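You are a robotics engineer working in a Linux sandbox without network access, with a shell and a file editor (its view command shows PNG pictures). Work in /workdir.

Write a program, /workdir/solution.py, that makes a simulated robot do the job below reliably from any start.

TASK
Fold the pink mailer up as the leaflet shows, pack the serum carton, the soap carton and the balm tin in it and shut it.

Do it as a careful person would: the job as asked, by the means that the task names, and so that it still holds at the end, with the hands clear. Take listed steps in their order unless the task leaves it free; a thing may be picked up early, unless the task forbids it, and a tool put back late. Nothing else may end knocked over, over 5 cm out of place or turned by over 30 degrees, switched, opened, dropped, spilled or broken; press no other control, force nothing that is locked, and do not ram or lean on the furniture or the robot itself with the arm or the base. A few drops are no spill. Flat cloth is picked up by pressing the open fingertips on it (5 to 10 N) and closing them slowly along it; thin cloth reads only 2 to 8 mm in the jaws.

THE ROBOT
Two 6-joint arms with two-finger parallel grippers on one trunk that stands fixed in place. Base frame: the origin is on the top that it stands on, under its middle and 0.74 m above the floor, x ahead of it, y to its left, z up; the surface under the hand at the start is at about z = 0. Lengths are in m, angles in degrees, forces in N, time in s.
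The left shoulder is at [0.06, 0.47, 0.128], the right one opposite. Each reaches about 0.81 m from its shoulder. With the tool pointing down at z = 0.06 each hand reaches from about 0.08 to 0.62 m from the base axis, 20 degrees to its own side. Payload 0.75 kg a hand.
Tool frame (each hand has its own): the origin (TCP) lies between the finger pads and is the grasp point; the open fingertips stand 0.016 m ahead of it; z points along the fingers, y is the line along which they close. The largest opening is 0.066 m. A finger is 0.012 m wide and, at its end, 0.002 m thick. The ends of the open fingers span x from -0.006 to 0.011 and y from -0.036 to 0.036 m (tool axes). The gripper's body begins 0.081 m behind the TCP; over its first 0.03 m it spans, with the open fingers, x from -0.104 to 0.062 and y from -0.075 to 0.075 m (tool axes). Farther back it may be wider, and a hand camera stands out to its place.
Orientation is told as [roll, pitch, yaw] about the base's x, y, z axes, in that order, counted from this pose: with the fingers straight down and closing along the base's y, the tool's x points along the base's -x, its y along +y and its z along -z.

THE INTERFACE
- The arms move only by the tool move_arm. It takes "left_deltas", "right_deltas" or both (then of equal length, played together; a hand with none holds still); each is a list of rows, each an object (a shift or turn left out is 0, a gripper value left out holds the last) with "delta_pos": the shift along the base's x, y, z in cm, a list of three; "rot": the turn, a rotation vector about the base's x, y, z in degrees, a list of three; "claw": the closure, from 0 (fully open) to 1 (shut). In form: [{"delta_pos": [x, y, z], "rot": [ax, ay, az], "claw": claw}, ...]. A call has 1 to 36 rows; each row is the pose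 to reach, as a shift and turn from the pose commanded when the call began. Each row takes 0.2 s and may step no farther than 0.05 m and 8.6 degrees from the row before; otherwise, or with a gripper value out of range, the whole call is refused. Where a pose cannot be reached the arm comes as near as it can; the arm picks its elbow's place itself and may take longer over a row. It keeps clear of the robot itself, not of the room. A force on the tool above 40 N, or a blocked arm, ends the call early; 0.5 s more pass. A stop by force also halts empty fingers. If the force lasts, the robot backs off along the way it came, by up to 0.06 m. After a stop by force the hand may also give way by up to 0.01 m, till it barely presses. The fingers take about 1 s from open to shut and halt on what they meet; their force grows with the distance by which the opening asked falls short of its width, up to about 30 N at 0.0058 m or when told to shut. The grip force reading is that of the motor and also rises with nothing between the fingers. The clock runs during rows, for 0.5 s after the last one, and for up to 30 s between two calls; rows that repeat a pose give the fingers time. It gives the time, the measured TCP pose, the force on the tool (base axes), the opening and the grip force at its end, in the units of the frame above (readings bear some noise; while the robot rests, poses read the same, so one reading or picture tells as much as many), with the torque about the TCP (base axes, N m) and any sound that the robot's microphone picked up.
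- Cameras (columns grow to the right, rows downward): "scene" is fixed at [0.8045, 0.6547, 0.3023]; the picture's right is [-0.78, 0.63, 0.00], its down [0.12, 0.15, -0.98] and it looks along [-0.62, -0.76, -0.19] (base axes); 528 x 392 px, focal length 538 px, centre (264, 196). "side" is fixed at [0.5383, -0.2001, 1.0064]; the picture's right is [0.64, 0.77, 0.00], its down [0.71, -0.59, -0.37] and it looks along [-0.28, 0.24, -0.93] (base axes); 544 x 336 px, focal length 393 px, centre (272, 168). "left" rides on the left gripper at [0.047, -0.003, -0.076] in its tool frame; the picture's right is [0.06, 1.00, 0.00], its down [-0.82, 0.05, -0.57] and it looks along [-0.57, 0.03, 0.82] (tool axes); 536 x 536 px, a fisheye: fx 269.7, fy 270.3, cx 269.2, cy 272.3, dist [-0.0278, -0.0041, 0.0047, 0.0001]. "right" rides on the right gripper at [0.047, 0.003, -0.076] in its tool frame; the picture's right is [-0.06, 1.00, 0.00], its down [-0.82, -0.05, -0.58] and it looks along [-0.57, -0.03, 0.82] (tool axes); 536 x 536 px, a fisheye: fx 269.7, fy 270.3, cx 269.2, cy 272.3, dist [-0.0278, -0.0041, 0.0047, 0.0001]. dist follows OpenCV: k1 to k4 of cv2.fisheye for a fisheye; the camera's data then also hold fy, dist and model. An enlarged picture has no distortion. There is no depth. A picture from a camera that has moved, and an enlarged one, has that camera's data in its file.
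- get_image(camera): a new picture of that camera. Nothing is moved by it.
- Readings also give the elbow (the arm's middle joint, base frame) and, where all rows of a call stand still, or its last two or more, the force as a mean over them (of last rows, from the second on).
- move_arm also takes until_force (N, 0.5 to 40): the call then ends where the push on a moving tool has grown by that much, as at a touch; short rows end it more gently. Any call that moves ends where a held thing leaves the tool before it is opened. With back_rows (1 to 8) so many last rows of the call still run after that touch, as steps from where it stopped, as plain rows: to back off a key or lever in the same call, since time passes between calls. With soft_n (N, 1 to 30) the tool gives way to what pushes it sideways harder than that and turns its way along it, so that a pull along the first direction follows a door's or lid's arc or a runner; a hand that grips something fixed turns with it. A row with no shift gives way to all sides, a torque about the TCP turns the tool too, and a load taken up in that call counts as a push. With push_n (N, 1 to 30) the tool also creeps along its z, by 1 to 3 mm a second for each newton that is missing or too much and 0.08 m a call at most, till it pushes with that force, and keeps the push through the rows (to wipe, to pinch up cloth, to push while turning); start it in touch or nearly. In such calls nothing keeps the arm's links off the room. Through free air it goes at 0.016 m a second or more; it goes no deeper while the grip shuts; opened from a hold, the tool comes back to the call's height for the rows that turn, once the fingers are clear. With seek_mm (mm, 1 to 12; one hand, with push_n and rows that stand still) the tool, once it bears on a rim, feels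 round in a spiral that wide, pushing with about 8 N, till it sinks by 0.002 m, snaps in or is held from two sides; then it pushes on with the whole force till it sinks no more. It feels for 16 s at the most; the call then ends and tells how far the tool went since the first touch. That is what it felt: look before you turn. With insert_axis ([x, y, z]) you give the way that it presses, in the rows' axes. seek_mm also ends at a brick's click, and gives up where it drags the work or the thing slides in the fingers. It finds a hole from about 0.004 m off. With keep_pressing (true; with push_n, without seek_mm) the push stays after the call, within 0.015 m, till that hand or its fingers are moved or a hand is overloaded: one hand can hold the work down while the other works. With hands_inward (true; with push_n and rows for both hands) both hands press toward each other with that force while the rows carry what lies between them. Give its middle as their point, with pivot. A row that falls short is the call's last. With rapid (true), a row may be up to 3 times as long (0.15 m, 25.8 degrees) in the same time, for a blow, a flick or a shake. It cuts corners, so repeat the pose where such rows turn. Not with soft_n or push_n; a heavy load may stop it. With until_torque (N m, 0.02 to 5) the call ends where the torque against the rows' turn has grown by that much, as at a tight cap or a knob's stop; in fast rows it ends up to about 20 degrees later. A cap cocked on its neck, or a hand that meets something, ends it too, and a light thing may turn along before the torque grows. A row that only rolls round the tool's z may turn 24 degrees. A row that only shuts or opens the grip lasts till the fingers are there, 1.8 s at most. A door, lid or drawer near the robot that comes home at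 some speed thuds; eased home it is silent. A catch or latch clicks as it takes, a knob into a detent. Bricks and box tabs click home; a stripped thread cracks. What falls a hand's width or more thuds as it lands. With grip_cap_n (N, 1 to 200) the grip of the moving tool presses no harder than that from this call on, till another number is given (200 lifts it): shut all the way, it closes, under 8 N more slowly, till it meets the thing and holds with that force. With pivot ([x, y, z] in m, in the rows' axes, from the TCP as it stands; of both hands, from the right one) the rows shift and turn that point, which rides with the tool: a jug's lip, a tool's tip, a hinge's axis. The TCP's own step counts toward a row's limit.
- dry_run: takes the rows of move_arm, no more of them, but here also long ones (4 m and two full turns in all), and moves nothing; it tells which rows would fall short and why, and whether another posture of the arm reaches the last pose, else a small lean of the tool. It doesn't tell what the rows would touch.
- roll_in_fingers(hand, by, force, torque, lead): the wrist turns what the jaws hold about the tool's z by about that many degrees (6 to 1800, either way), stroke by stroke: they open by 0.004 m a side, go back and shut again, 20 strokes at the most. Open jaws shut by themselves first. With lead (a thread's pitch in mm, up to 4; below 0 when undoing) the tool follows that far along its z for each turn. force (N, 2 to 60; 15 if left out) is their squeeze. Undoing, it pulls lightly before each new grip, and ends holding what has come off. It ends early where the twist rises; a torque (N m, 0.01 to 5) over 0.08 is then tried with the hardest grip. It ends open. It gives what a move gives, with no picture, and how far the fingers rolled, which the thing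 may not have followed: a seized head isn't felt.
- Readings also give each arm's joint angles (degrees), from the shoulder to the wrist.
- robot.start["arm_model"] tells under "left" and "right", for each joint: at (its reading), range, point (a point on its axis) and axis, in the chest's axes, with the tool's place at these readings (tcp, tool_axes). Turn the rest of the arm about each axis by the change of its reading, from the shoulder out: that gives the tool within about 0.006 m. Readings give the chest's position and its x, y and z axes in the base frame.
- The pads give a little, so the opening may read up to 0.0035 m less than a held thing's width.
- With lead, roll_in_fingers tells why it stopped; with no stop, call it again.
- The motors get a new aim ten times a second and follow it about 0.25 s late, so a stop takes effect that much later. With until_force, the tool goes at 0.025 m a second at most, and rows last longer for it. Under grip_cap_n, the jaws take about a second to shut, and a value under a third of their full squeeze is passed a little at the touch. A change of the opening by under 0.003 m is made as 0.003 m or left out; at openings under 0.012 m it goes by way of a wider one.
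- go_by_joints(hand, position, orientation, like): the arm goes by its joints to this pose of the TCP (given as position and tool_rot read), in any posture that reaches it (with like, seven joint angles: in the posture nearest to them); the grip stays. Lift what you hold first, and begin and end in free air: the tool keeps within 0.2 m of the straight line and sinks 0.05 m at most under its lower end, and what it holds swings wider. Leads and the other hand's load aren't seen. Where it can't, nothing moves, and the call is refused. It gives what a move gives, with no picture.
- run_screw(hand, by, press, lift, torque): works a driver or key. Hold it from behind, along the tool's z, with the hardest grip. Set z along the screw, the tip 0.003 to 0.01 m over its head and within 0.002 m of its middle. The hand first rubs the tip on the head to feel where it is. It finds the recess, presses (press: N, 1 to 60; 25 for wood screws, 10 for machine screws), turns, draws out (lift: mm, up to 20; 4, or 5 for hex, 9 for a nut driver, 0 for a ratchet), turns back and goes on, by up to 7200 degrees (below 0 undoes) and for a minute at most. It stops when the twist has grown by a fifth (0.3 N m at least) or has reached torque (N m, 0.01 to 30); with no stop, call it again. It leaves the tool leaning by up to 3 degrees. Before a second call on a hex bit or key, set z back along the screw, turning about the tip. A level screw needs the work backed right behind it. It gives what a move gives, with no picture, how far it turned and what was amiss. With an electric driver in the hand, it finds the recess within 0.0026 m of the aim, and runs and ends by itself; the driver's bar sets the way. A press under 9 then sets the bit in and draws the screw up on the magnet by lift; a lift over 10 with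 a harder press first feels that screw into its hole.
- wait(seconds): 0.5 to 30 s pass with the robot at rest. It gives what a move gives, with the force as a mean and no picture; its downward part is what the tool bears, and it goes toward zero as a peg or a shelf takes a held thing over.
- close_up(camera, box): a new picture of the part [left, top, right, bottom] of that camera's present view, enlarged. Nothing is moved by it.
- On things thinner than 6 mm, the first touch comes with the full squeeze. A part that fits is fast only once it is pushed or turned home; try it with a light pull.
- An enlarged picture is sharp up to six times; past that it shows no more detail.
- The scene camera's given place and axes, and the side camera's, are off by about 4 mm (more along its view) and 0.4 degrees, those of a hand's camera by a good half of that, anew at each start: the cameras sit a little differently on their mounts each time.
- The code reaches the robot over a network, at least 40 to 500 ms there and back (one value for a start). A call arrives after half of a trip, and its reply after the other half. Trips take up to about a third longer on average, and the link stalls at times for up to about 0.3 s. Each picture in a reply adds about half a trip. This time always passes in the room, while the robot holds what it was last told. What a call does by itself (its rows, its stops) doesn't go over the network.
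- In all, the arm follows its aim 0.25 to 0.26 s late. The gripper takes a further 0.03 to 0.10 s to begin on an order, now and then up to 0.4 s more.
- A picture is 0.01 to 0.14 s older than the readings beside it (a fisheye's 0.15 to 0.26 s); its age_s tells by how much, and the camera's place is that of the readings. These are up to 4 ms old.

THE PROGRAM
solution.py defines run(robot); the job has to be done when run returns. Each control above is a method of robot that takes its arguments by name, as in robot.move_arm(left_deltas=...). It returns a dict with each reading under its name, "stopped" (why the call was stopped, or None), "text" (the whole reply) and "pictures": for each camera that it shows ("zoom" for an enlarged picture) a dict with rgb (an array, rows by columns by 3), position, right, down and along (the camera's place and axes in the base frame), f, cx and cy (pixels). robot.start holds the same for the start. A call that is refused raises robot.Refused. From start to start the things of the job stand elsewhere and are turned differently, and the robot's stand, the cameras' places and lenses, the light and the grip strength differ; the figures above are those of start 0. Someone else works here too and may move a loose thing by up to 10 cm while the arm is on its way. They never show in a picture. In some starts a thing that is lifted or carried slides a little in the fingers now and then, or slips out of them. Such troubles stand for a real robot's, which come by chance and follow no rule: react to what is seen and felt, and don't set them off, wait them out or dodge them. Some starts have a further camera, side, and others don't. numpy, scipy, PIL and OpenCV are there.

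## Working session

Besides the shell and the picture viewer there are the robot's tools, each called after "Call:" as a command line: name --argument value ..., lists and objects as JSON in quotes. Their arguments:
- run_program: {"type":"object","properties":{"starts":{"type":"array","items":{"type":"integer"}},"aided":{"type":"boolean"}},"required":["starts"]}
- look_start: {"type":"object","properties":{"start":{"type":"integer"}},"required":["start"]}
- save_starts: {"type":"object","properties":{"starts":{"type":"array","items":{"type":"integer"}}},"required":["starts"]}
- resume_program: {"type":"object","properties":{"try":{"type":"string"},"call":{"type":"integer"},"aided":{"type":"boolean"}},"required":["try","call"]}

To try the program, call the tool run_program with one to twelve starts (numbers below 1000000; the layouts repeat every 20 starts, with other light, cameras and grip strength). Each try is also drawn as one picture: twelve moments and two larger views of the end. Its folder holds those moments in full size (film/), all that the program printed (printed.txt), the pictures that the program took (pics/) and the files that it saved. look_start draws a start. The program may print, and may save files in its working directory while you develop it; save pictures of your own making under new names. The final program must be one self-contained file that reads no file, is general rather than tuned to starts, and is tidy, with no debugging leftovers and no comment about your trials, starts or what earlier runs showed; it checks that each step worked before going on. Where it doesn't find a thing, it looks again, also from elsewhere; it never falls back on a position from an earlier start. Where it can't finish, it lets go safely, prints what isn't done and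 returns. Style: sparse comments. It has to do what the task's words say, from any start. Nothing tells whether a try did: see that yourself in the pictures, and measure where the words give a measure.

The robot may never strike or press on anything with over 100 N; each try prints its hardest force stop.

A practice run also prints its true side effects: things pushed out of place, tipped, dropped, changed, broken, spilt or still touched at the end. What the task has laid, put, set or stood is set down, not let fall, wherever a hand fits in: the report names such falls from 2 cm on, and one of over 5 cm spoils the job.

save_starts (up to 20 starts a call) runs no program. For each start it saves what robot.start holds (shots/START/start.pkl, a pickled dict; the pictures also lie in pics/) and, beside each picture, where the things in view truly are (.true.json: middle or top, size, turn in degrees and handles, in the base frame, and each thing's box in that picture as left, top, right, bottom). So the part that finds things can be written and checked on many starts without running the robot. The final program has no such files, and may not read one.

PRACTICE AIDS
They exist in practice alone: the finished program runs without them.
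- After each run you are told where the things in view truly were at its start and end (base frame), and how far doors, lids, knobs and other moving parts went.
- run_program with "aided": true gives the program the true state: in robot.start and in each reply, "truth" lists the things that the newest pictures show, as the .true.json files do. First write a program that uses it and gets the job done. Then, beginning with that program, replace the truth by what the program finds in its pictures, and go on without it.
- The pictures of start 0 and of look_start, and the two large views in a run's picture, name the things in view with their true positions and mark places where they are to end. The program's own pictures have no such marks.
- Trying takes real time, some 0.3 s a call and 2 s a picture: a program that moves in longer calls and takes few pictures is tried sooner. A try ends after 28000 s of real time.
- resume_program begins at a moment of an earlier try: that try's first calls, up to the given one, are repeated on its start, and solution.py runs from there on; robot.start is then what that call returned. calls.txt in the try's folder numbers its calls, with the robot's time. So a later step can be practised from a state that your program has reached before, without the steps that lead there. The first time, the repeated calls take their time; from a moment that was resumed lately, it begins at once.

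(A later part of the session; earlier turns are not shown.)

View /workdir/v/all_scene.png

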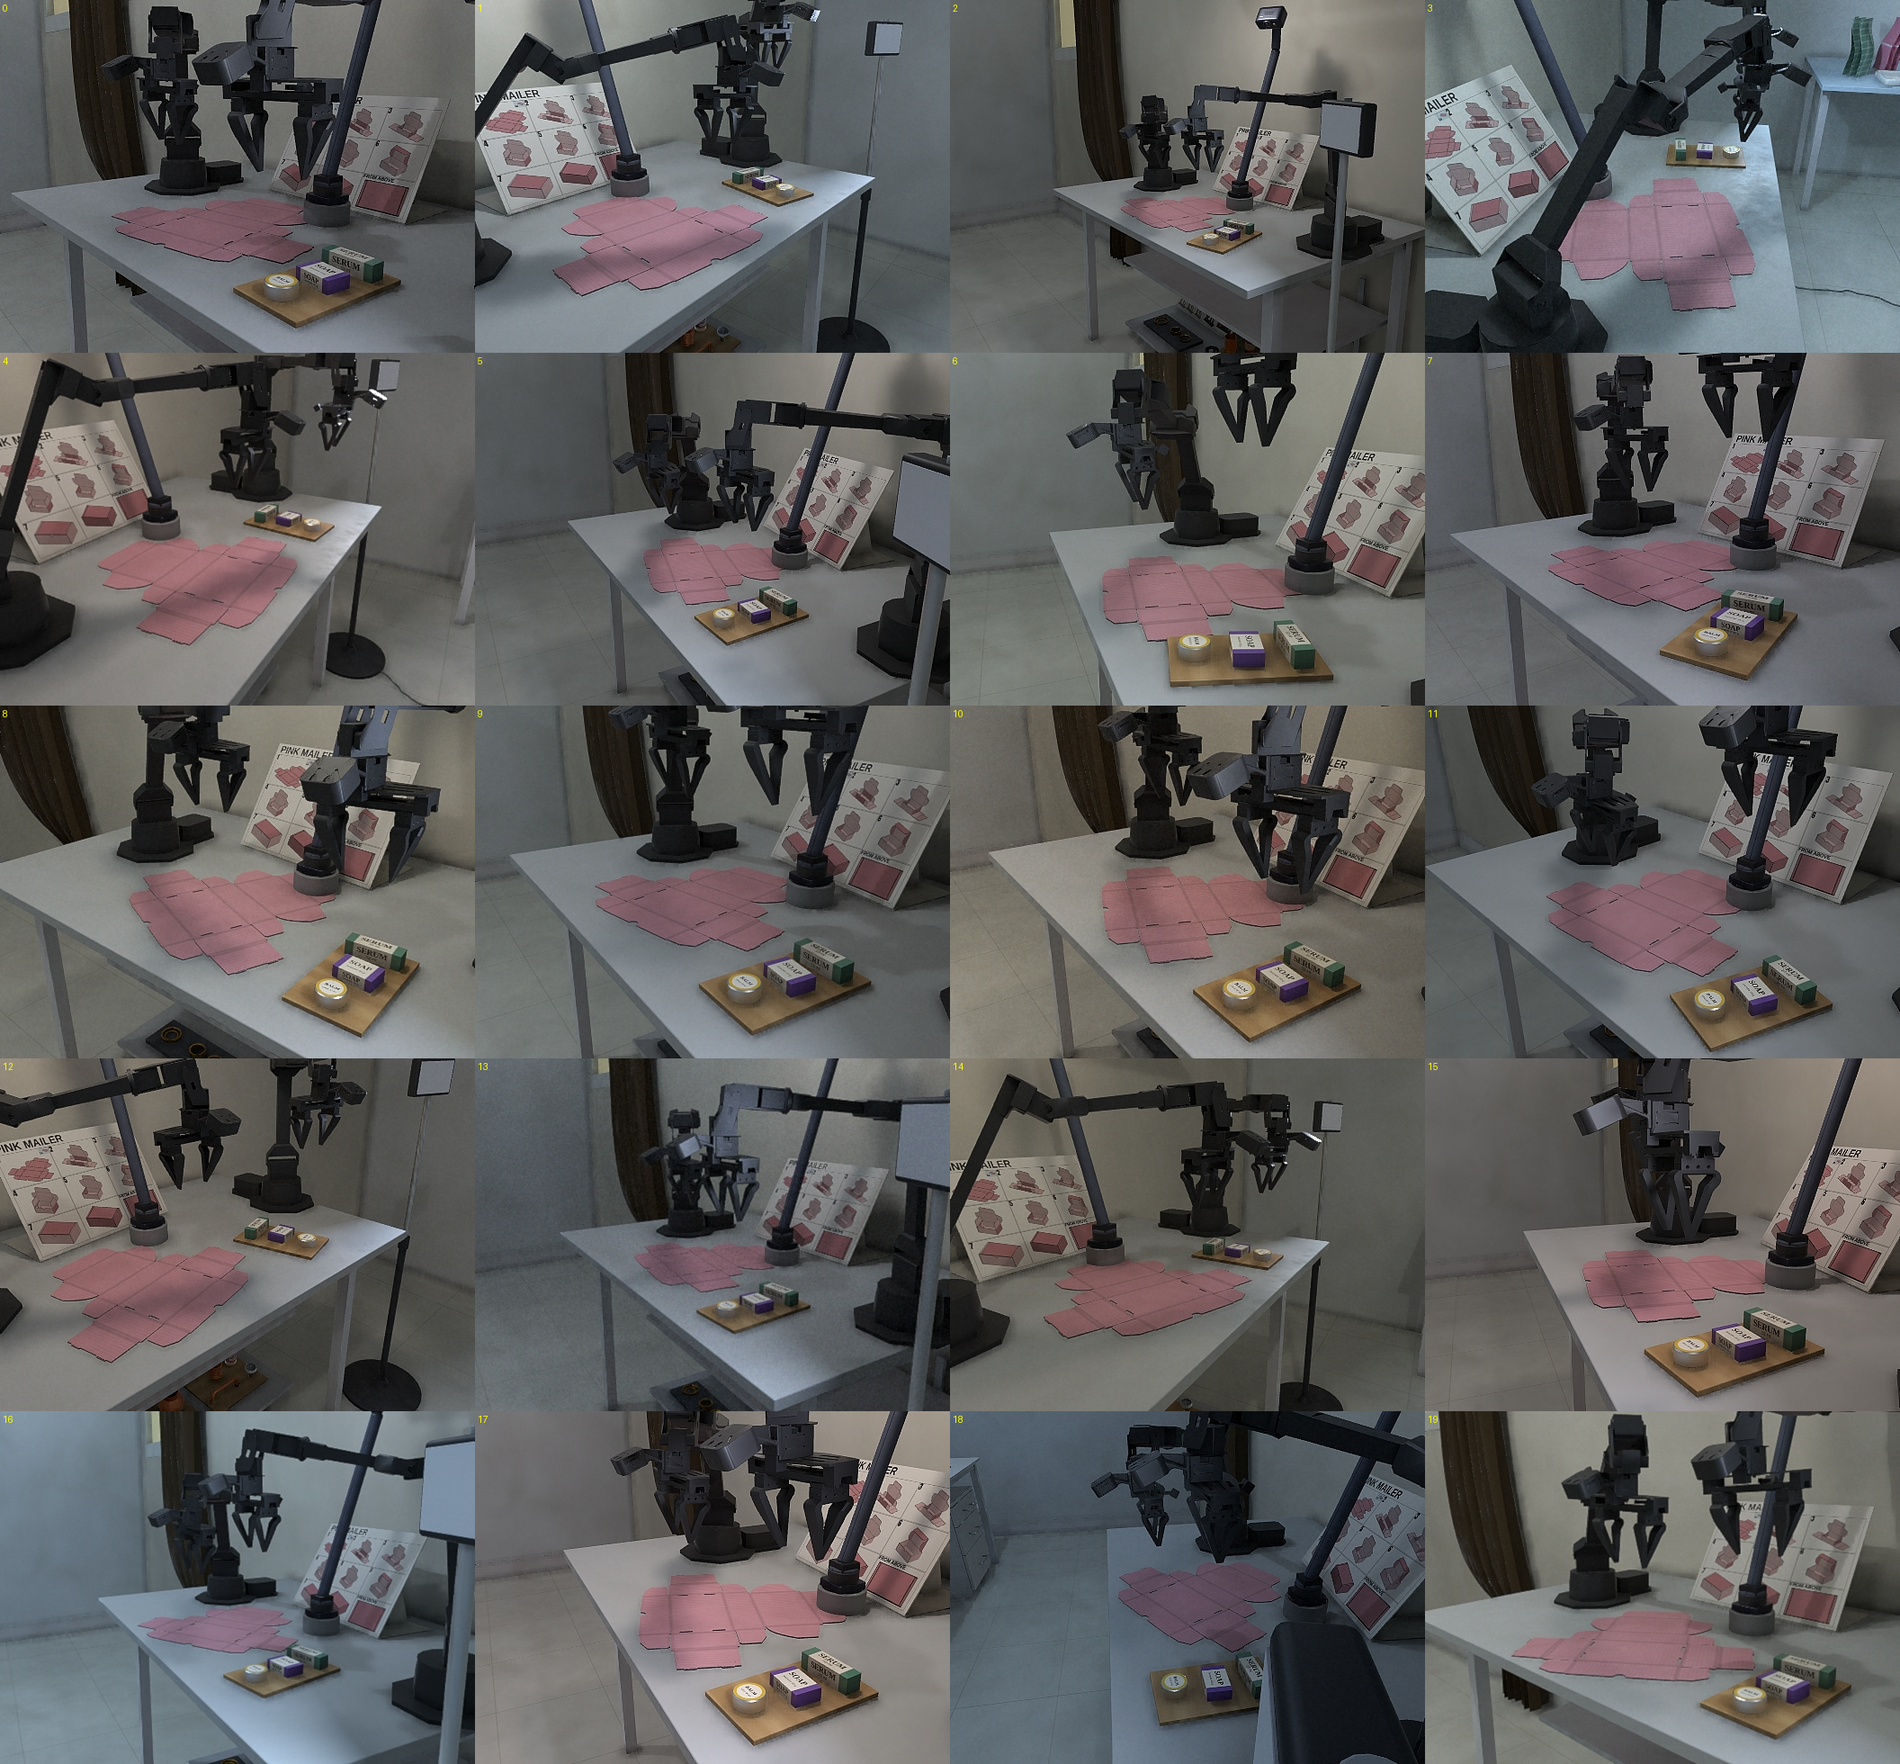

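View /workdir/v/all_side.png

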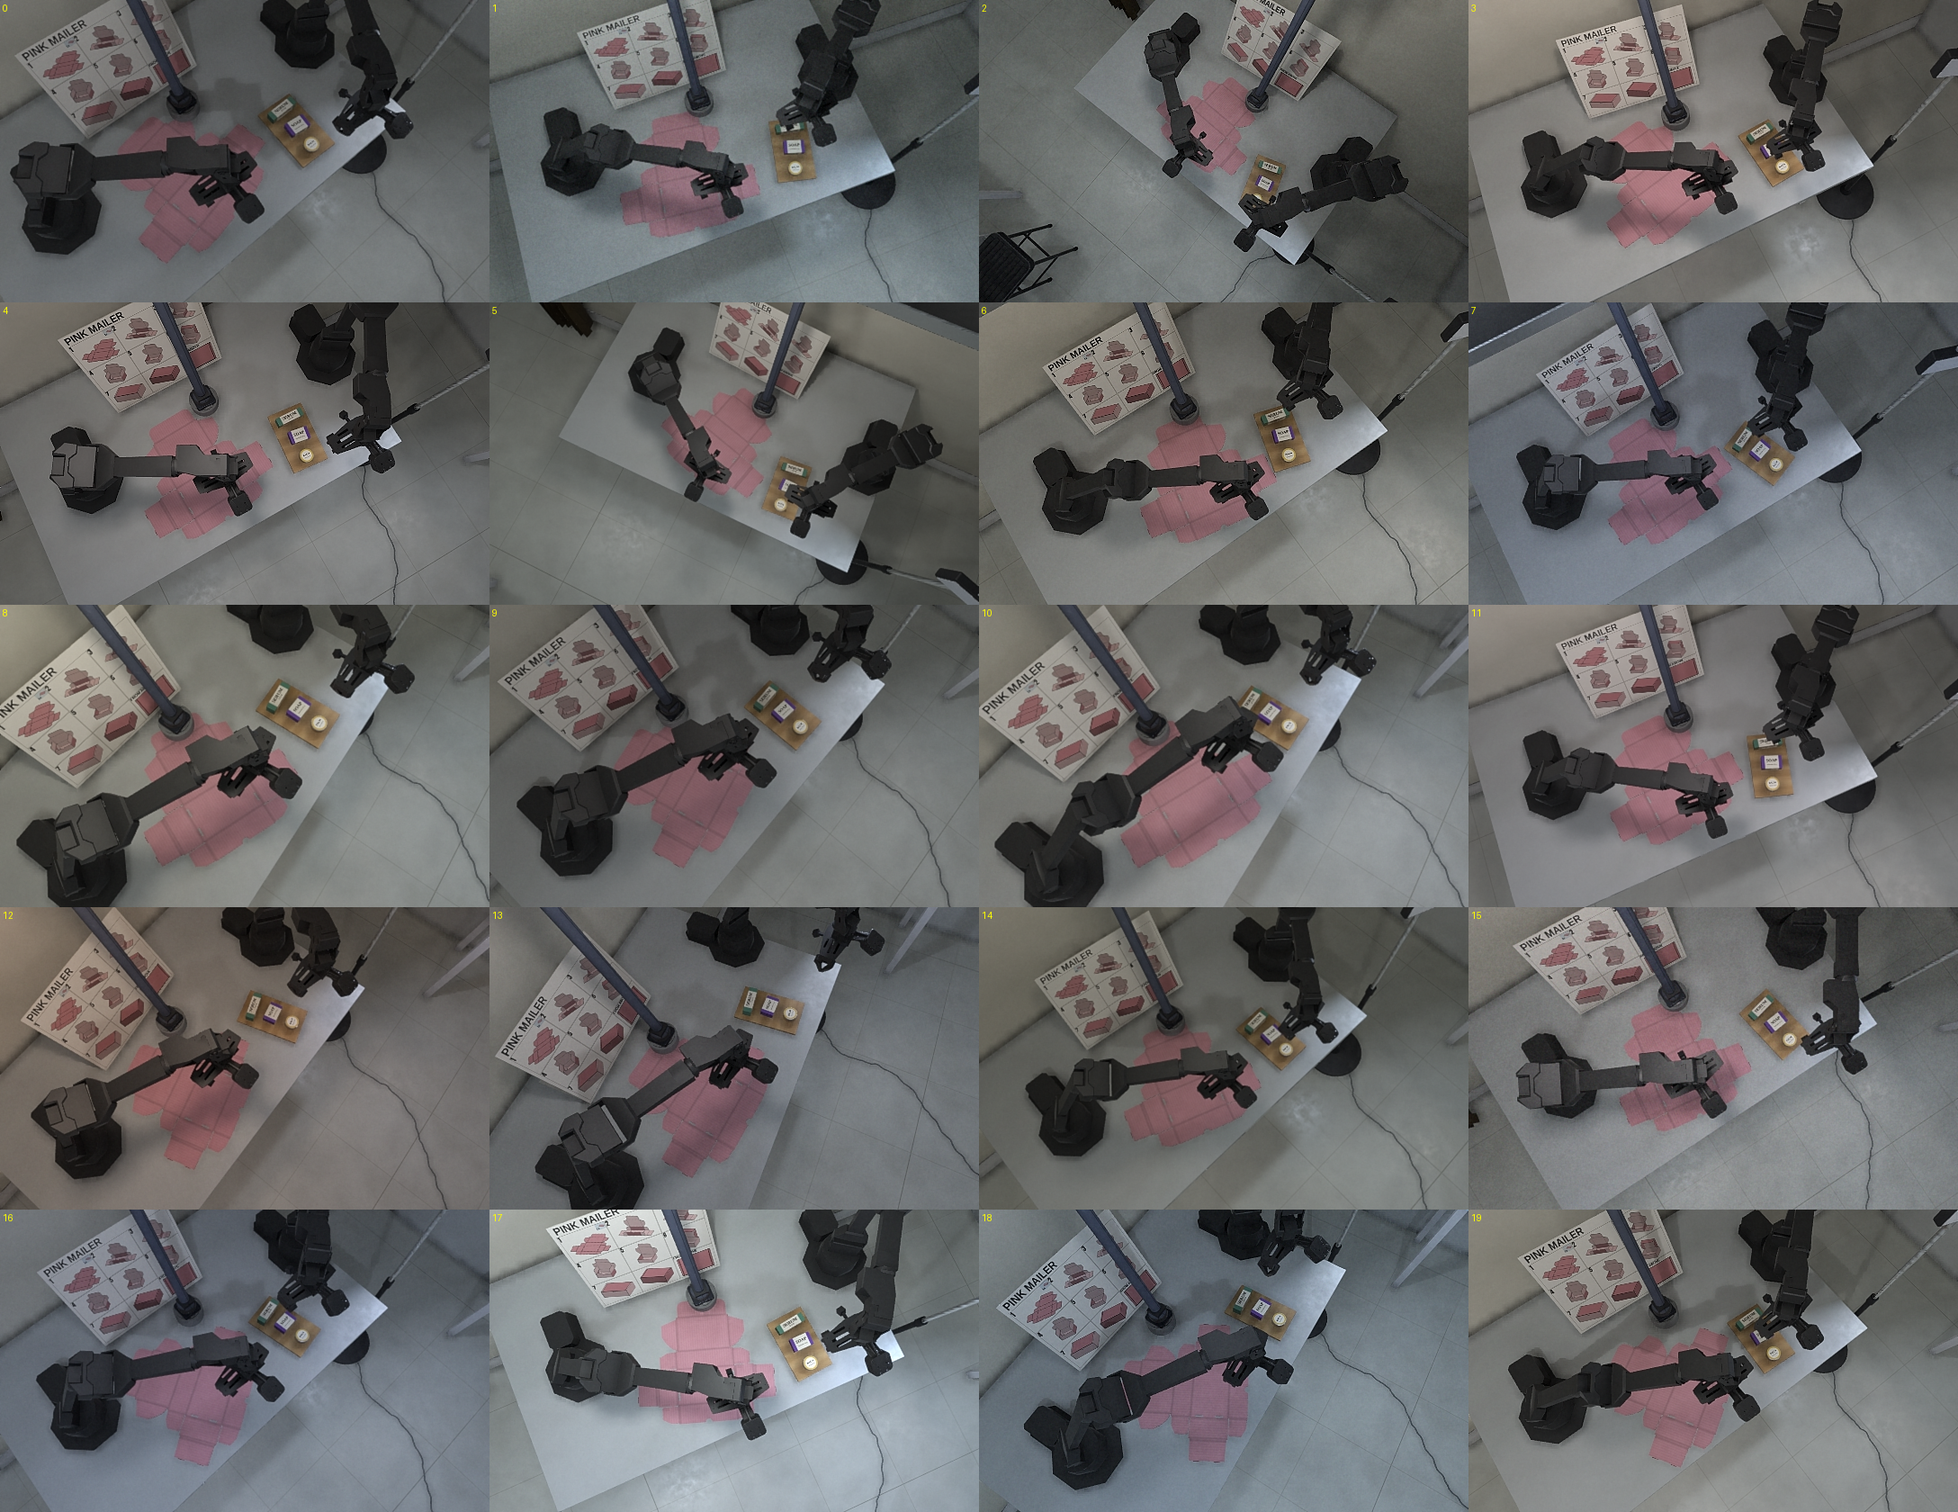

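```bash
python3 -c "
import sys; print(sys.path)
import os
for p in sys.path:
    if os.path.isdir(p) and 'site' in p: print(os.listdir(p))
import cv2,numpy,scipy; print(cv2.__version__,numpy.__version__,scipy.__version__)"
```

```text
['numpy.libs', 'mujoco', 'glfw', 'absl', 'numpy', 'mujoco.libs', 'pyopengl-3.1.10.dist-info', 'scipy', 'scipy-1.16.1.dist-info', 'pillow-12.3.0.dist-info', 'fsspec-2024.12.0.dist-info', 'fsspec', 'numpy-2.3.5.dist-info', 'importlib_resources', 'absl_py-2.2.2.dist-info', 'etils', 'glfw-2.10.0.dist-info', 'OpenGL', 'zipp', 'mujoco-3.10.0.dist-info', '__pycache__', 'PIL', 'pillow.libs', 'etils-1.12.0.dist-info', 'typing_extensions-4.15.0.dist-info', 'typing_extensions.py', 'importlib_resources-6.4.4.dist-info', 'zipp-3.21.0.dist-info', 'scipy.libs']
4.12.0 2.3.5 1.16.1
```

```bash
cd /workdir; cat > solution.py <<'E'
import numpy as np
from PIL import Image
def run(robot):
    r=robot.start
    print(r.keys())
    rows=[{"delta_pos":[-0.0*k,-3.0*k,1.0*k]} for k in range(1,13)]
    r=robot.move_arm(right_deltas=rows)
    print(r['text']); print(r.keys(), r['pictures'].keys())
    r=robot.get_image(camera='side'); print(r.keys(), r['text'])
    r=robot.close_up(camera='side',box=[0,0,130,100]); print(r['text'])
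    r=robot.close_up(camera='side',box=[90,0,220,100]); print(r['text'])
    r=robot.close_up(camera='side',box=[10,50,150,160]); print(r['text'])
    r=robot.close_up(camera='side',box=[90,30,220,130]); print(r['text'])
    r=robot.close_up(camera='side',box=[10,0,230,160]); print(r['text'])
    r=robot.close_up(camera='side',box=[110,110,310,300]); print(r['text'])
    r=robot.close_up(camera='scene',box=[300,100,510,250]); print(r['text'])
    r=robot.close_up(camera='scene',box=[120,200,370,310]); print(r['text'])
    print({k:(v if k!='rgb' else v.shape) for k,v in r['pictures']['zoom'].items()})
    print(r.get('truth'))
E
```

```text
(no output)
```

Call:
run_program --starts '[0]' --aided true

```text
start 0: the program ran to its end; ended at 6 s after 10 calls; force stops 0; side effects: none; picture: runs/002_start0/film.png
truly, at the start (base frame, m): pink mailer middle [0.252, -0.11, 0.002], turned 102.0 degrees; serum carton middle [0.211, 0.226, 0.024], turned 91.0 degrees; pink mailer inside top [0.249, -0.111, 0.003], turned 102.0 degrees; soap carton middle [0.281, 0.227, 0.02], turned 84.0 degrees; balm tin middle [0.354, 0.216, 0.02], turned 88.0 degrees; pink mailer front wall middle [0.34, -0.091, 0.002], turned to 0.0 degrees (shut 90.0, open 0.0); pink mailer left front ear middle [0.365, -0.209, 0.002], turned to -0.0 degrees (shut 90.0, open 0.0); order board middle [0.283, 0.223, 0.005], turned 88.0 degrees; pink mailer right front ear middle [0.312, 0.027, 0.002], turned to -0.0 degrees (shut 90.0, open 0.0); pink mailer left outer wall middle [0.28, -0.236, 0.002], turned to -0.0 degrees (shut 90.0, open 0.0); pink mailer right outer wall middle [0.225, 0.016, 0.002], turned to -0.0 degrees (shut 90.0, open 0.0); pink mailer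 back wall middle [0.165, -0.129, 0.002], turned to -0.0 degrees (shut 90.0, open 0.0); pink mailer left wall top middle [0.288, -0.269, 0.002], turned to 0.0 degrees (shut 90.0, open 0.0); pink mailer right wall top middle [0.217, 0.049, 0.002], turned to 0.0 degrees (shut 90.0, open 0.0); pink mailer left inner wall middle [0.295, -0.302, 0.002], turned to 0.0 degrees (shut 90.0, open 0.0); pink mailer left back ear middle [0.192, -0.247, 0.002], turned to 0.0 degrees (shut 90.0, open 0.0)
truly, at the end (base frame, m): pink mailer middle [0.252, -0.11, 0.002], turned 102.0 degrees; serum carton middle [0.211, 0.226, 0.024], turned 91.0 degrees; pink mailer inside top [0.249, -0.111, 0.003], turned 102.0 degrees; soap carton middle [0.281, 0.227, 0.02], turned 84.0 degrees; balm tin middle [0.354, 0.216, 0.02], turned 88.0 degrees; order board middle [0.283, 0.223, 0.005], turned 88.0 degrees; pink mailer right front ear middle [0.312, 0.027, 0.002], turned to -0.0 degrees (shut 90.0, open 0.0); pink mailer right inner wall middle [0.21, 0.082, 0.002], turned to 0.0 degrees (shut 90.0, open 0.0); pink mailer right wall top middle [0.217, 0.049, 0.002], turned to 0.0 degrees (shut 90.0, open 0.0); pink mailer left inner wall middle [0.295, -0.302, 0.002], turned to 0.0 degrees (shut 90.0, open 0.0); pink mailer right outer wall middle [0.225, 0.016, 0.002], turned to -0.0 degrees (shut 90.0, open 0.0); pink mailer left wall top middle [0.288, -0.269, 0.002], turned to 0.0 degrees (shut 90.0, open 0.0); pink mailer left outer wall middle [0.28, -0.236, 0.002], turned to -0.0 degrees (shut 90.0, open 0.0); pink mailer left front ear middle [0.365, -0.209, 0.002], turned to -0.0 degrees (shut 90.0, open 0.0); pink mailer front wall middle [0.34, -0.091, 0.002], turned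 to 0.0 degrees (shut 90.0, open 0.0); pink mailer left back ear middle [0.192, -0.247, 0.002], turned to 0.0 degrees (shut 90.0, open 0.0)
truly, parts that move: pink mailer front wall turns from 90 (shut) to 0 (open) degrees: 0 at the start, 0 to 0 on the way, 0 at the end; pink mailer left front ear turns from 90 (shut) to 0 (open) degrees: -0 at the start, -0 to -0 on the way, -0 at the end; pink mailer right front ear turns from 90 (shut) to 0 (open) degrees: -0 at the start, -0 to -0 on the way, -0 at the end; pink mailer left outer wall turns from 90 (shut) to 0 (open) degrees: -0 at the start, -0 to -0 on the way, -0 at the end; pink mailer right outer wall turns from 90 (shut) to 0 (open) degrees: -0 at the start, -0 to -0 on the way, -0 at the end; pink mailer back wall turns from 90 (shut) to 0 (open) degrees: -0 at the start, -0 to -0 on the way, -0 at the end; pink mailer left wall top turns from 90 (shut) to 0 (open) degrees: 0 at the start, 0 to 0 on the way, 0 at the end; pink mailer right wall top turns from 90 (shut) to 0 (open) degrees: 0 at the start, 0 to 0 on the way, 0 at the end
me': 'soap carton', 'centre': [0.281, 0.227, 0.02], 'size': [0.068, 0.044, 0.022], 'yaw': 84.0, 'tilt': 0, 'foot_top_z': [0.009, 0.031]}, {'name': 'balm tin', 'centre': [0.354, 0.216, 0.02], 'size': [0.048, 0.048, 0.022], 'yaw': 88.0, 'tilt': 0, 'foot_top_z': [0.009, 0.031]}, {'name': 'order board', 'centre': [0.283, 0.223, 0.005], 'size': [0.13, 0.22, 0.009], 'yaw': 88.0, 'tilt': 0, 'foot_top_z': [0.0, 0.009]}, {'name': 'pink mailer right front ear', 'centre': [0.312, 0.027, 0.002], 'handles': [[0.304, 0.047, 0.002]], 'moves': 'turns', 'axis': [0.98, 0.22, 0.0], 'pivot': [0.32, 0.002, 0.002], 'now': -0.0, 'shut_open': [90.0, 0.0]}, {'name': 'pink mailer right inner wall',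 'centre': [0.21, 0.082, 0.002], 'handles': [[0.205, 0.103, 0.002]], 'moves': 'turns', 'axis': [0.98, 0.22, 0.0], 'pivot': [0.217, 0.052, 0.002], 'now': 0.0, 'shut_open': [90.0, 0.0]}, {'name': 'pink mailer right wall top', 'centre': [0.217, 0.049, 0.002], 'moves': 'turns', 'axis': [0.98, 0.22, 0.0], 'pivot': [0.218, 0.046, 0.002], 'now': 0.0, 'shut_open': [90.0, 0.0]}, {'name': 'pink mailer left inner wall', 'centre': [0.295, -0.302, 0.002], 'handles': [[0.3, -0.323, 0.002]], 'moves': 'turns', 'axis': [-0.98, -0.22, 0.0], 'pivot': [0.288, -0.272, 0.002], 'now': 0.0, 'shut_open': [90.0, 0.0]}, {'name': 'pink mailer right outer wall', 'centre': [0.225, 0.016, 0.002], 'moves': 'turns', 'axis': [0.98, 0.22, 0.0], 'pivot': [0.231, -0.014, 0.002], 'now': -0.0, 'shut_open': [90.0, 0.0]}, {'name': 'pink mailer left wall top', 'centre': [0.288, -0.269, 0.002], 'moves': 'turns', 'axis': [-0.98, -0.22, 0.0], 'pivot': [0.287, -0.266, 0.002], 'now': 0.0, 'shut_open': [90.0, 0.0]}, {'name': 'pink mailer left outer wall', 'centre': [0.28, -0.236, 0.002], 'moves': 'turns', 'axis': [-0.98, -0.22, 0.0], 'pivot': [0.274, -0.206, 0.002], 'now': -0.0, 'shut_open': [90.0, 0.0]}, {'name': 'pink mailer left front ear', 'centre': [0.365, -0.209, 0.002], 'handles': [[0.365, -0.23, 0.002]], 'moves': 'turns', 'axis': [-0.98, -0.22, 0.0], 'pivot': [0.361, -0.183, 0.002], 'now': -0.0, 'shut_open': [90.0, 0.0]}, {'name': 'pink mailer front wall', 'centre': [0.34, -0.091, 0.002], 'moves': 'turns', 'axis': [0.22, -0.98, 0.0], 'pivot': [0.31, -0.097, 0.002], 'now': 0.0, 'shut_open': [90.0, 0.0]}, {'name': 'pink mailer left back ear', 'centre': [0.192, -0.247, 0.002], 'handles': [[0.201, -0.267, 0.002]], 'moves': 'turns', 'axis': [-0.98, -0.22, 0.0], 'pivot': [0.185, -0.222, 0.002], 'now': 0.0, 'shut_open':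 [90.0, 0.0]}]
```

```bash
cd /workdir; ls -R runs/002_start0; head -c 3000 runs/002_start0/printed.txt; cat runs/002_start0/calls.txt; python3 -c "
from sheet import *
import glob
fs=sorted(glob.glob('runs/002_start0/pics/*zoom.png'))
print(fs)
ims=[np.array(Image.open(f).convert('RGB')) for f in fs]
print([i.shape for i in ims])
sheet(ims[:4],2,'v/a.png');sheet(ims[4:],2,'v/b.png')
"
```

```text
runs/002_start0:
calls.txt
film
film.png
pics
printed.txt
solution.py

runs/002_start0/film:
00_0s.png
01_0s.png
02_0s.png
03_5s.png
04_5s.png
05_5s.png
06_5s.png
07_5s.png
08_5s.png
09_6s.png
10_6s.png
11_6s.png

runs/002_start0/pics:
000_left.json
000_left.png
000_right.json
000_right.png
000_scene.json
000_scene.png
000_side.json
000_side.png
002_side.json
002_side.png
003_zoom.json
003_zoom.png
004_zoom.json
004_zoom.png
005_zoom.json
005_zoom.png
006_zoom.json
006_zoom.png
007_zoom.json
007_zoom.png
008_zoom.json
008_zoom.png
010_zoom.json
010_zoom.png
011_zoom.json
011_zoom.png
dict_keys(['stopped', 'text', 't', 'left_position', 'left_tool_rot', 'left_wrist_force', 'left_wrist_torque', 'left_grip_width', 'left_gripper_force', 'left_joint angles', 'left_elbow', 'right_position', 'right_tool_rot', 'right_wrist_force', 'right_wrist_torque', 'right_grip_width', 'right_gripper_force', 'right_joint angles', 'right_elbow', 'chest position', 'chest axes', 'truth', 'pictures', 'arm_model'])
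t: 3.0
left_position: [0.406, 0.2546, 0.2048]
left_tool_rot: [0.6, 0.9, -0.2]
left_wrist_force: [0.5, -1.2, 0.7]
left_wrist_torque: [0.0, 0.01, 0.03]
left_grip_width: 0.0661
left_gripper_force: 0.1
left_joint angles: [31.9, 10.2, 0.0, 81.4, 0.0, 89.5, 31.7]
left_elbow: [0.1549, 0.4111, 0.4131]
right_position: [0.3408, -0.4514, 0.3239]
right_tool_rot: [0.1, 1.6, 0.4]
right_wrist_force: [0.5, -0.3, -0.6]
right_wrist_torque: [0.03, 0.01, -0.01]
right_grip_width: 0.0661
right_gripper_force: 0.1
right_joint angles: [3.6, -11.1, 0.0, 83.7, 0.2, 109.1, 3.3]
right_elbow: [0.0611, -0.4699, 0.4342]
right joints allow a turn about the tool's z of: [170.0, -170.0]
chest position: [0.0, 0.0, 0.1279]
chest axes: [[1.0, 0.0, 0.0], [0.0, 1.0, 0.0], [0.0, 0.0, 1.0]]
dict_keys(['stopped', 'text', 't', 'left_position', 'left_tool_rot', 'left_wrist_force', 'left_wrist_torque', 'left_grip_width', 'left_gripper_force', 'left_joint angles', 'left_elbow', 'right_position', 'right_tool_rot', 'right_wrist_force', 'right_wrist_torque', 'right_grip_width', 'right_gripper_force', 'right_joint angles', 'right_elbow', "right joints allow a turn about the tool's z of", 'chest position', 'chest axes', 'truth', 'pictures']) dict_keys([])
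dict_keys(['stopped', 'text', 'taken', 'truth', 'pictures']) taken
3.36 times; it has an f, cx and cy of its own
3.36 times; it has an f, cx and cy of its own
3.05 times; it has an f, cx and cy of its own
3.36 times; it has an f, cx and cy of its own
2.10 times; it has an f, cx and cy of its own
1.77 times; it has an f, cx and cy of its own
2.51 times; it has an f, cx and cy of its own
2.11 times; it has an f, cx and cy of its own
{'position': array([0.8045, 0.6547, 0.3023]), 'right': array([-0.7755,  0.6314,  0.    ]), 'down': array([ 0.1203,  0.1477, -0.9817]), 'along': array([-0.6198, -0.7613, -0.1905]), 'f': 1137.3, 'cx': 304.1, 'cy': 71.4, 'age_s': 0.091, 'rgb': (392, 528, 3)}
[{'name': 'pink mailer', 'centre': [0.252, -0.11, 0.002], 'size': [0.196, 0.118, 0.003], 'yaw': 102.0, 'tilt': 0, 'foot_top_z': [0.0, 0.003]}, {'name': 'serum carton', 'centre': [0.211, 0.226, 0.024], 'size': [0.096, 0.029, 0.029], 'yaw': 91.0, 'tilt': 0, 'foot_top_z': [0.009, 0.038]}, {'name': 'pink mailer inside', 'top': [0.249, -0.111, 0.003], 'size': [0.152, 0.091], 'yaw': 102.0}, {'name': 'soap carton', 'centre': [0.281, 0.227, 0.02], 'size': [0.068, 0.044, 0.022], 'yaw': 84.0, 'tilt': 0, 'foot_top_z': [0.009, 0.031]}, {'name': 'balm tin', 'centre': [0.354, 0.216, 0.02], 'size': [0.048, 0.048, 0.022], 'yaw': 88.0, 'tilt': 0, 'foot_top_z': [0.009, 0.031]}, {'na1 3.0 s move_arm
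2 3.2 s get_image
3 3.5 s close_up
4 3.8 s close_up
5 4.2 s close_up
6 4.5 s close_up
7 4.8 s close_up
8 5.1 s close_up
9 5.4 s close_up
10 5.7 s close_up
['runs/002_start0/pics/003_zoom.png', 'runs/002_start0/pics/004_zoom.png', 'runs/002_start0/pics/005_zoom.png', 'runs/002_start0/pics/006_zoom.png', 'runs/002_start0/pics/007_zoom.png', 'runs/002_start0/pics/008_zoom.png', 'runs/002_start0/pics/010_zoom.png', 'runs/002_start0/pics/011_zoom.png']
[(336, 544, 3), (336, 544, 3), (336, 544, 3), (336, 544, 3), (336, 544, 3), (336, 544, 3), (392, 528, 3), (392, 528, 3)]
```

View /workdir/v/a.png

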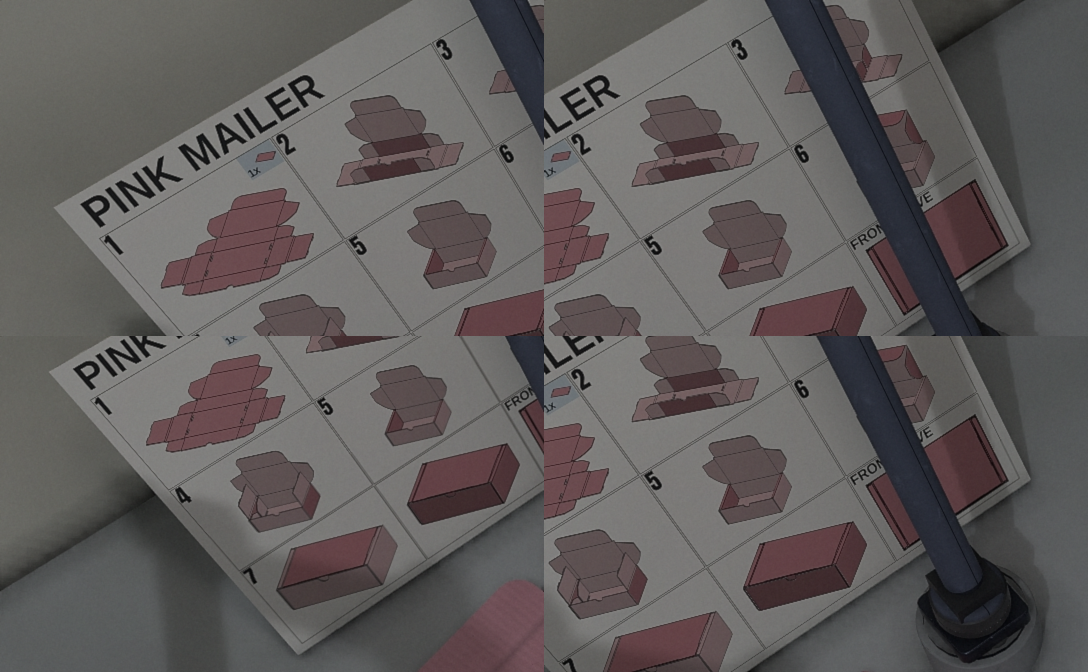

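View /workdir/v/b.png

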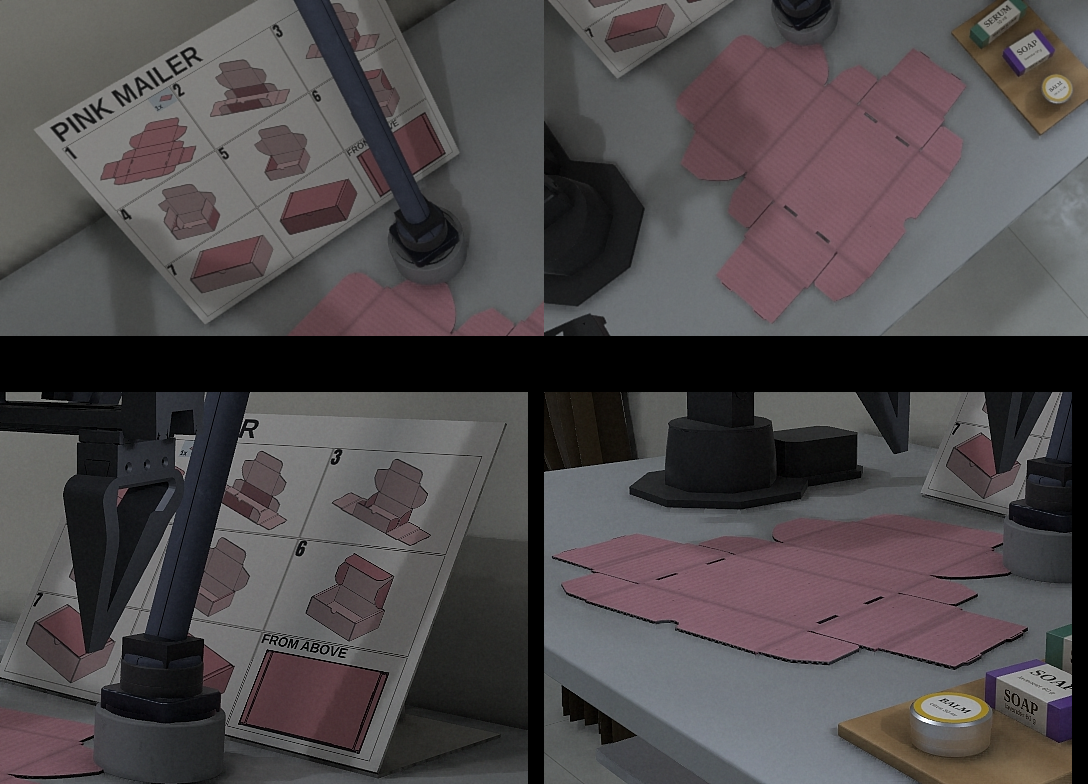

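```bash
cd /workdir; cat > solution.py <<'E'
import numpy as np, pickle
from PIL import Image
def run(robot):
    r=robot.start
    rows=[{"delta_pos":[-0.0*k,-3.3*k,1.0*k]} for k in range(1,13)]
    rowsl=[{"delta_pos":[-0.0*k,2.0*k,0.5*k]} for k in range(1,13)]
    r=robot.move_arm(right_deltas=rows,left_deltas=rowsl)
    r=robot.get_image(camera='side')
    p=r['pictures']['side']
    def proj(p,X):
        d=np.array(X)-p['position']; z=d@p['along']
        return p['cx']+p['f']*(d@p['right'])/z, p['cy']+p['f']*(d@p['down'])/z
    out=[]
    # leaflet
    for (u,v) in [(130,45),(185,35),(240,25),(145,75),(190,62),(240,55),(160,98),(200,85),(250,75)]:
        r=robot.close_up(camera='side',box=[u-45,max(0,v-28),u+45,max(0,v-28)+56]); out.append(r['pictures']['zoom'])
    for x in [0.03,0.11,0.19,0.27,0.35]:
        for y in [-0.26,-0.12,0.03]:
            u,v=proj(p,[x,y,0])
            r=robot.close_up(camera='side',box=[u-45,v-28,u+45,v+28]); out.append(r['pictures']['zoom'])
    pickle.dump((p,out,r['truth']),open('zooms.pkl','wb'))
E
```

```text
(no output)
```

Call:
run_program --starts '[17]' --aided true

```text
start 17: the program ran to its end; ended at 7 s after 26 calls; force stops 0; side effects: none; picture: runs/003_start17/film.png
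truly, at the start (base frame, m): pink mailer middle [0.279, -0.105, 0.002], turned 71.0 degrees; serum carton middle [0.207, 0.229, 0.024], turned 97.0 degrees; pink mailer inside top [0.276, -0.103, 0.003], turned 71.0 degrees; soap carton middle [0.277, 0.238, 0.02], turned 90.0 degrees; balm tin middle [0.351, 0.235, 0.02], turned 94.0 degrees; pink mailer right outer wall middle [0.322, 0.017, 0.002], turned to -0.0 degrees (shut 90.0, open 0.0); pink mailer right front ear middle [0.403, -0.019, 0.002], turned to -0.0 degrees (shut 90.0, open 0.0); pink mailer right wall top middle [0.333, 0.049, 0.002], turned to 0.0 degrees (shut 90.0, open 0.0); pink mailer right inner wall middle [0.344, 0.08, 0.002], turned to 0.0 degrees (shut 90.0, open 0.0); pink mailer front wall middle [0.364, -0.134, 0.002], turned to 0.0 degrees (shut 90.0, open 0.0); pink mailer right back ear middle [0.236, 0.039, 0.002], turned to 0.0 degrees (shut 90.0, open 0.0); order board middle [0.279, 0.234, 0.005], turned 94.0 degrees; pink mailer back wall middle [0.195, -0.075, 0.002], turned to -0.0 degrees (shut 90.0, open 0.0); pink mailer right lid wing middle [0.147, 0.058, 0.002], turned to 0.0 degrees (shut 90.0, open 0.0); pink mailer left front ear middle [0.323, -0.248, 0.002], turned to -0.0 degrees (shut 90.0, open 0.0); pink mailer left outer wall middle [0.237, -0.226, 0.002], turned to -0.0 degrees (shut 90.0, open 0.0)
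truly, at the end (base frame, m): pink mailer middle [0.279, -0.105, 0.002], turned 71.0 degrees; serum carton middle [0.207, 0.229, 0.024], turned 97.0 degrees; pink mailer inside top [0.276, -0.103, 0.003], turned 71.0 degrees; soap carton middle [0.277, 0.238, 0.02], turned 90.0 degrees; balm tin middle [0.351, 0.235, 0.02], turned 94.0 degrees; pink mailer left front ear middle [0.323, -0.248, 0.002], turned to -0.0 degrees (shut 90.0, open 0.0); pink mailer left inner wall middle [0.215, -0.29, 0.002], turned to 0.0 degrees (shut 90.0, open 0.0); pink mailer left wall top middle [0.226, -0.258, 0.002], turned to 0.0 degrees (shut 90.0, open 0.0); pink mailer left outer wall middle [0.237, -0.226, 0.002], turned to -0.0 degrees (shut 90.0, open 0.0); order board middle [0.279, 0.234, 0.005], turned 94.0 degrees; pink mailer front wall middle [0.364, -0.134, 0.002], turned to 0.0 degrees (shut 90.0, open 0.0); pink mailer left back ear middle [0.156, -0.19, 0.002], turned to 0.0 degrees (shut 90.0, open 0.0)
truly, parts that move: pink mailer right outer wall turns from 90 (shut) to 0 (open) degrees: -0 at the start, -0 to -0 on the way, -0 at the end; pink mailer right front ear turns from 90 (shut) to 0 (open) degrees: -0 at the start, -0 to -0 on the way, -0 at the end; pink mailer right wall top turns from 90 (shut) to 0 (open) degrees: 0 at the start, 0 to 0 on the way, 0 at the end; pink mailer right inner wall turns from 90 (shut) to 0 (open) degrees: 0 at the start, 0 to 0 on the way, 0 at the end; pink mailer front wall turns from 90 (shut) to 0 (open) degrees: 0 at the start, 0 to 0 on the way, 0 at the end; pink mailer right back ear turns from 90 (shut) to 0 (open) degrees: 0 at the start, 0 to 0 on the way, 0 at the end; pink mailer back wall turns from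 90 (shut) to 0 (open) degrees: -0 at the start, -0 to -0 on the way, -0 at the end; pink mailer right lid wing turns from 90 (shut) to 0 (open) degrees: 0 at the start, 0 to 0 on the way, 0 at the end
```

```bash
cd /workdir; ls runs/003_start17; python3 -c "
from sheet import *
import glob,cv2
p,out,T=pickle.load(open('runs/003_start17/zooms.pkl','rb'))
sheet([o['rgb'] for o in out[:9]],3,'v/a.png')
for t in T: print(t)
"
```

```text
calls.txt
film
film.png
pics
printed.txt
solution.py
zooms.pkl
{'name': 'pink mailer', 'centre': [0.279, -0.105, 0.002], 'size': [0.196, 0.118, 0.003], 'yaw': 71.0, 'tilt': 0, 'foot_top_z': [0.0, 0.003]}
{'name': 'serum carton', 'centre': [0.207, 0.229, 0.024], 'size': [0.096, 0.029, 0.029], 'yaw': 97.0, 'tilt': 0, 'foot_top_z': [0.009, 0.038]}
{'name': 'pink mailer inside', 'top': [0.276, -0.103, 0.003], 'size': [0.152, 0.091], 'yaw': 71.0}
{'name': 'soap carton', 'centre': [0.277, 0.238, 0.02], 'size': [0.068, 0.044, 0.022], 'yaw': 90.0, 'tilt': 0, 'foot_top_z': [0.009, 0.031]}
{'name': 'balm tin', 'centre': [0.351, 0.235, 0.02], 'size': [0.048, 0.048, 0.022], 'yaw': 94.0, 'tilt': 0, 'foot_top_z': [0.009, 0.031]}
{'name': 'pink mailer left front ear', 'centre': [0.323, -0.248, 0.002], 'handles': [[0.312, -0.266, 0.002]], 'moves': 'turns', 'axis': [-0.94, 0.33, 0.0], 'pivot': [0.333, -0.224, 0.002], 'now': -0.0, 'shut_open': [90.0, 0.0]}
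{'name': 'pink mailer left inner wall', 'centre': [0.215, -0.29, 0.002], 'handles': [[0.207, -0.311, 0.002]], 'moves': 'turns', 'axis': [-0.94, 0.33, 0.0], 'pivot': [0.225, -0.261, 0.002], 'now': 0.0, 'shut_open': [90.0, 0.0]}
{'name': 'pink mailer left wall top', 'centre': [0.226, -0.258, 0.002], 'moves': 'turns', 'axis': [-0.94, 0.33, 0.0], 'pivot': [0.227, -0.255, 0.002], 'now': 0.0, 'shut_open': [90.0, 0.0]}
{'name': 'pink mailer left outer wall', 'centre': [0.237, -0.226, 0.002], 'moves': 'turns', 'axis': [-0.94, 0.33, 0.0], 'pivot': [0.247, -0.197, 0.002], 'now': -0.0, 'shut_open': [90.0, 0.0]}
{'name': 'order board', 'centre': [0.279, 0.234, 0.005], 'size': [0.13, 0.22, 0.009], 'yaw': 94.0, 'tilt': 0, 'foot_top_z': [0.0, 0.009]}
{'name': 'pink mailer front wall', 'centre': [0.364, -0.134, 0.002], 'moves': 'turns', 'axis': [-0.33, -0.94, 0.0], 'pivot': [0.335, -0.124, 0.002], 'now': 0.0, 'shut_open': [90.0, 0.0]}
{'name': 'pink mailer left back ear', 'centre': [0.156, -0.19, 0.002], 'handles': [[0.153, -0.211, 0.002]], 'moves': 'turns', 'axis': [-0.94, 0.33, 0.0], 'pivot': [0.163, -0.164, 0.002], 'now': 0.0, 'shut_open': [90.0, 0.0]}
```

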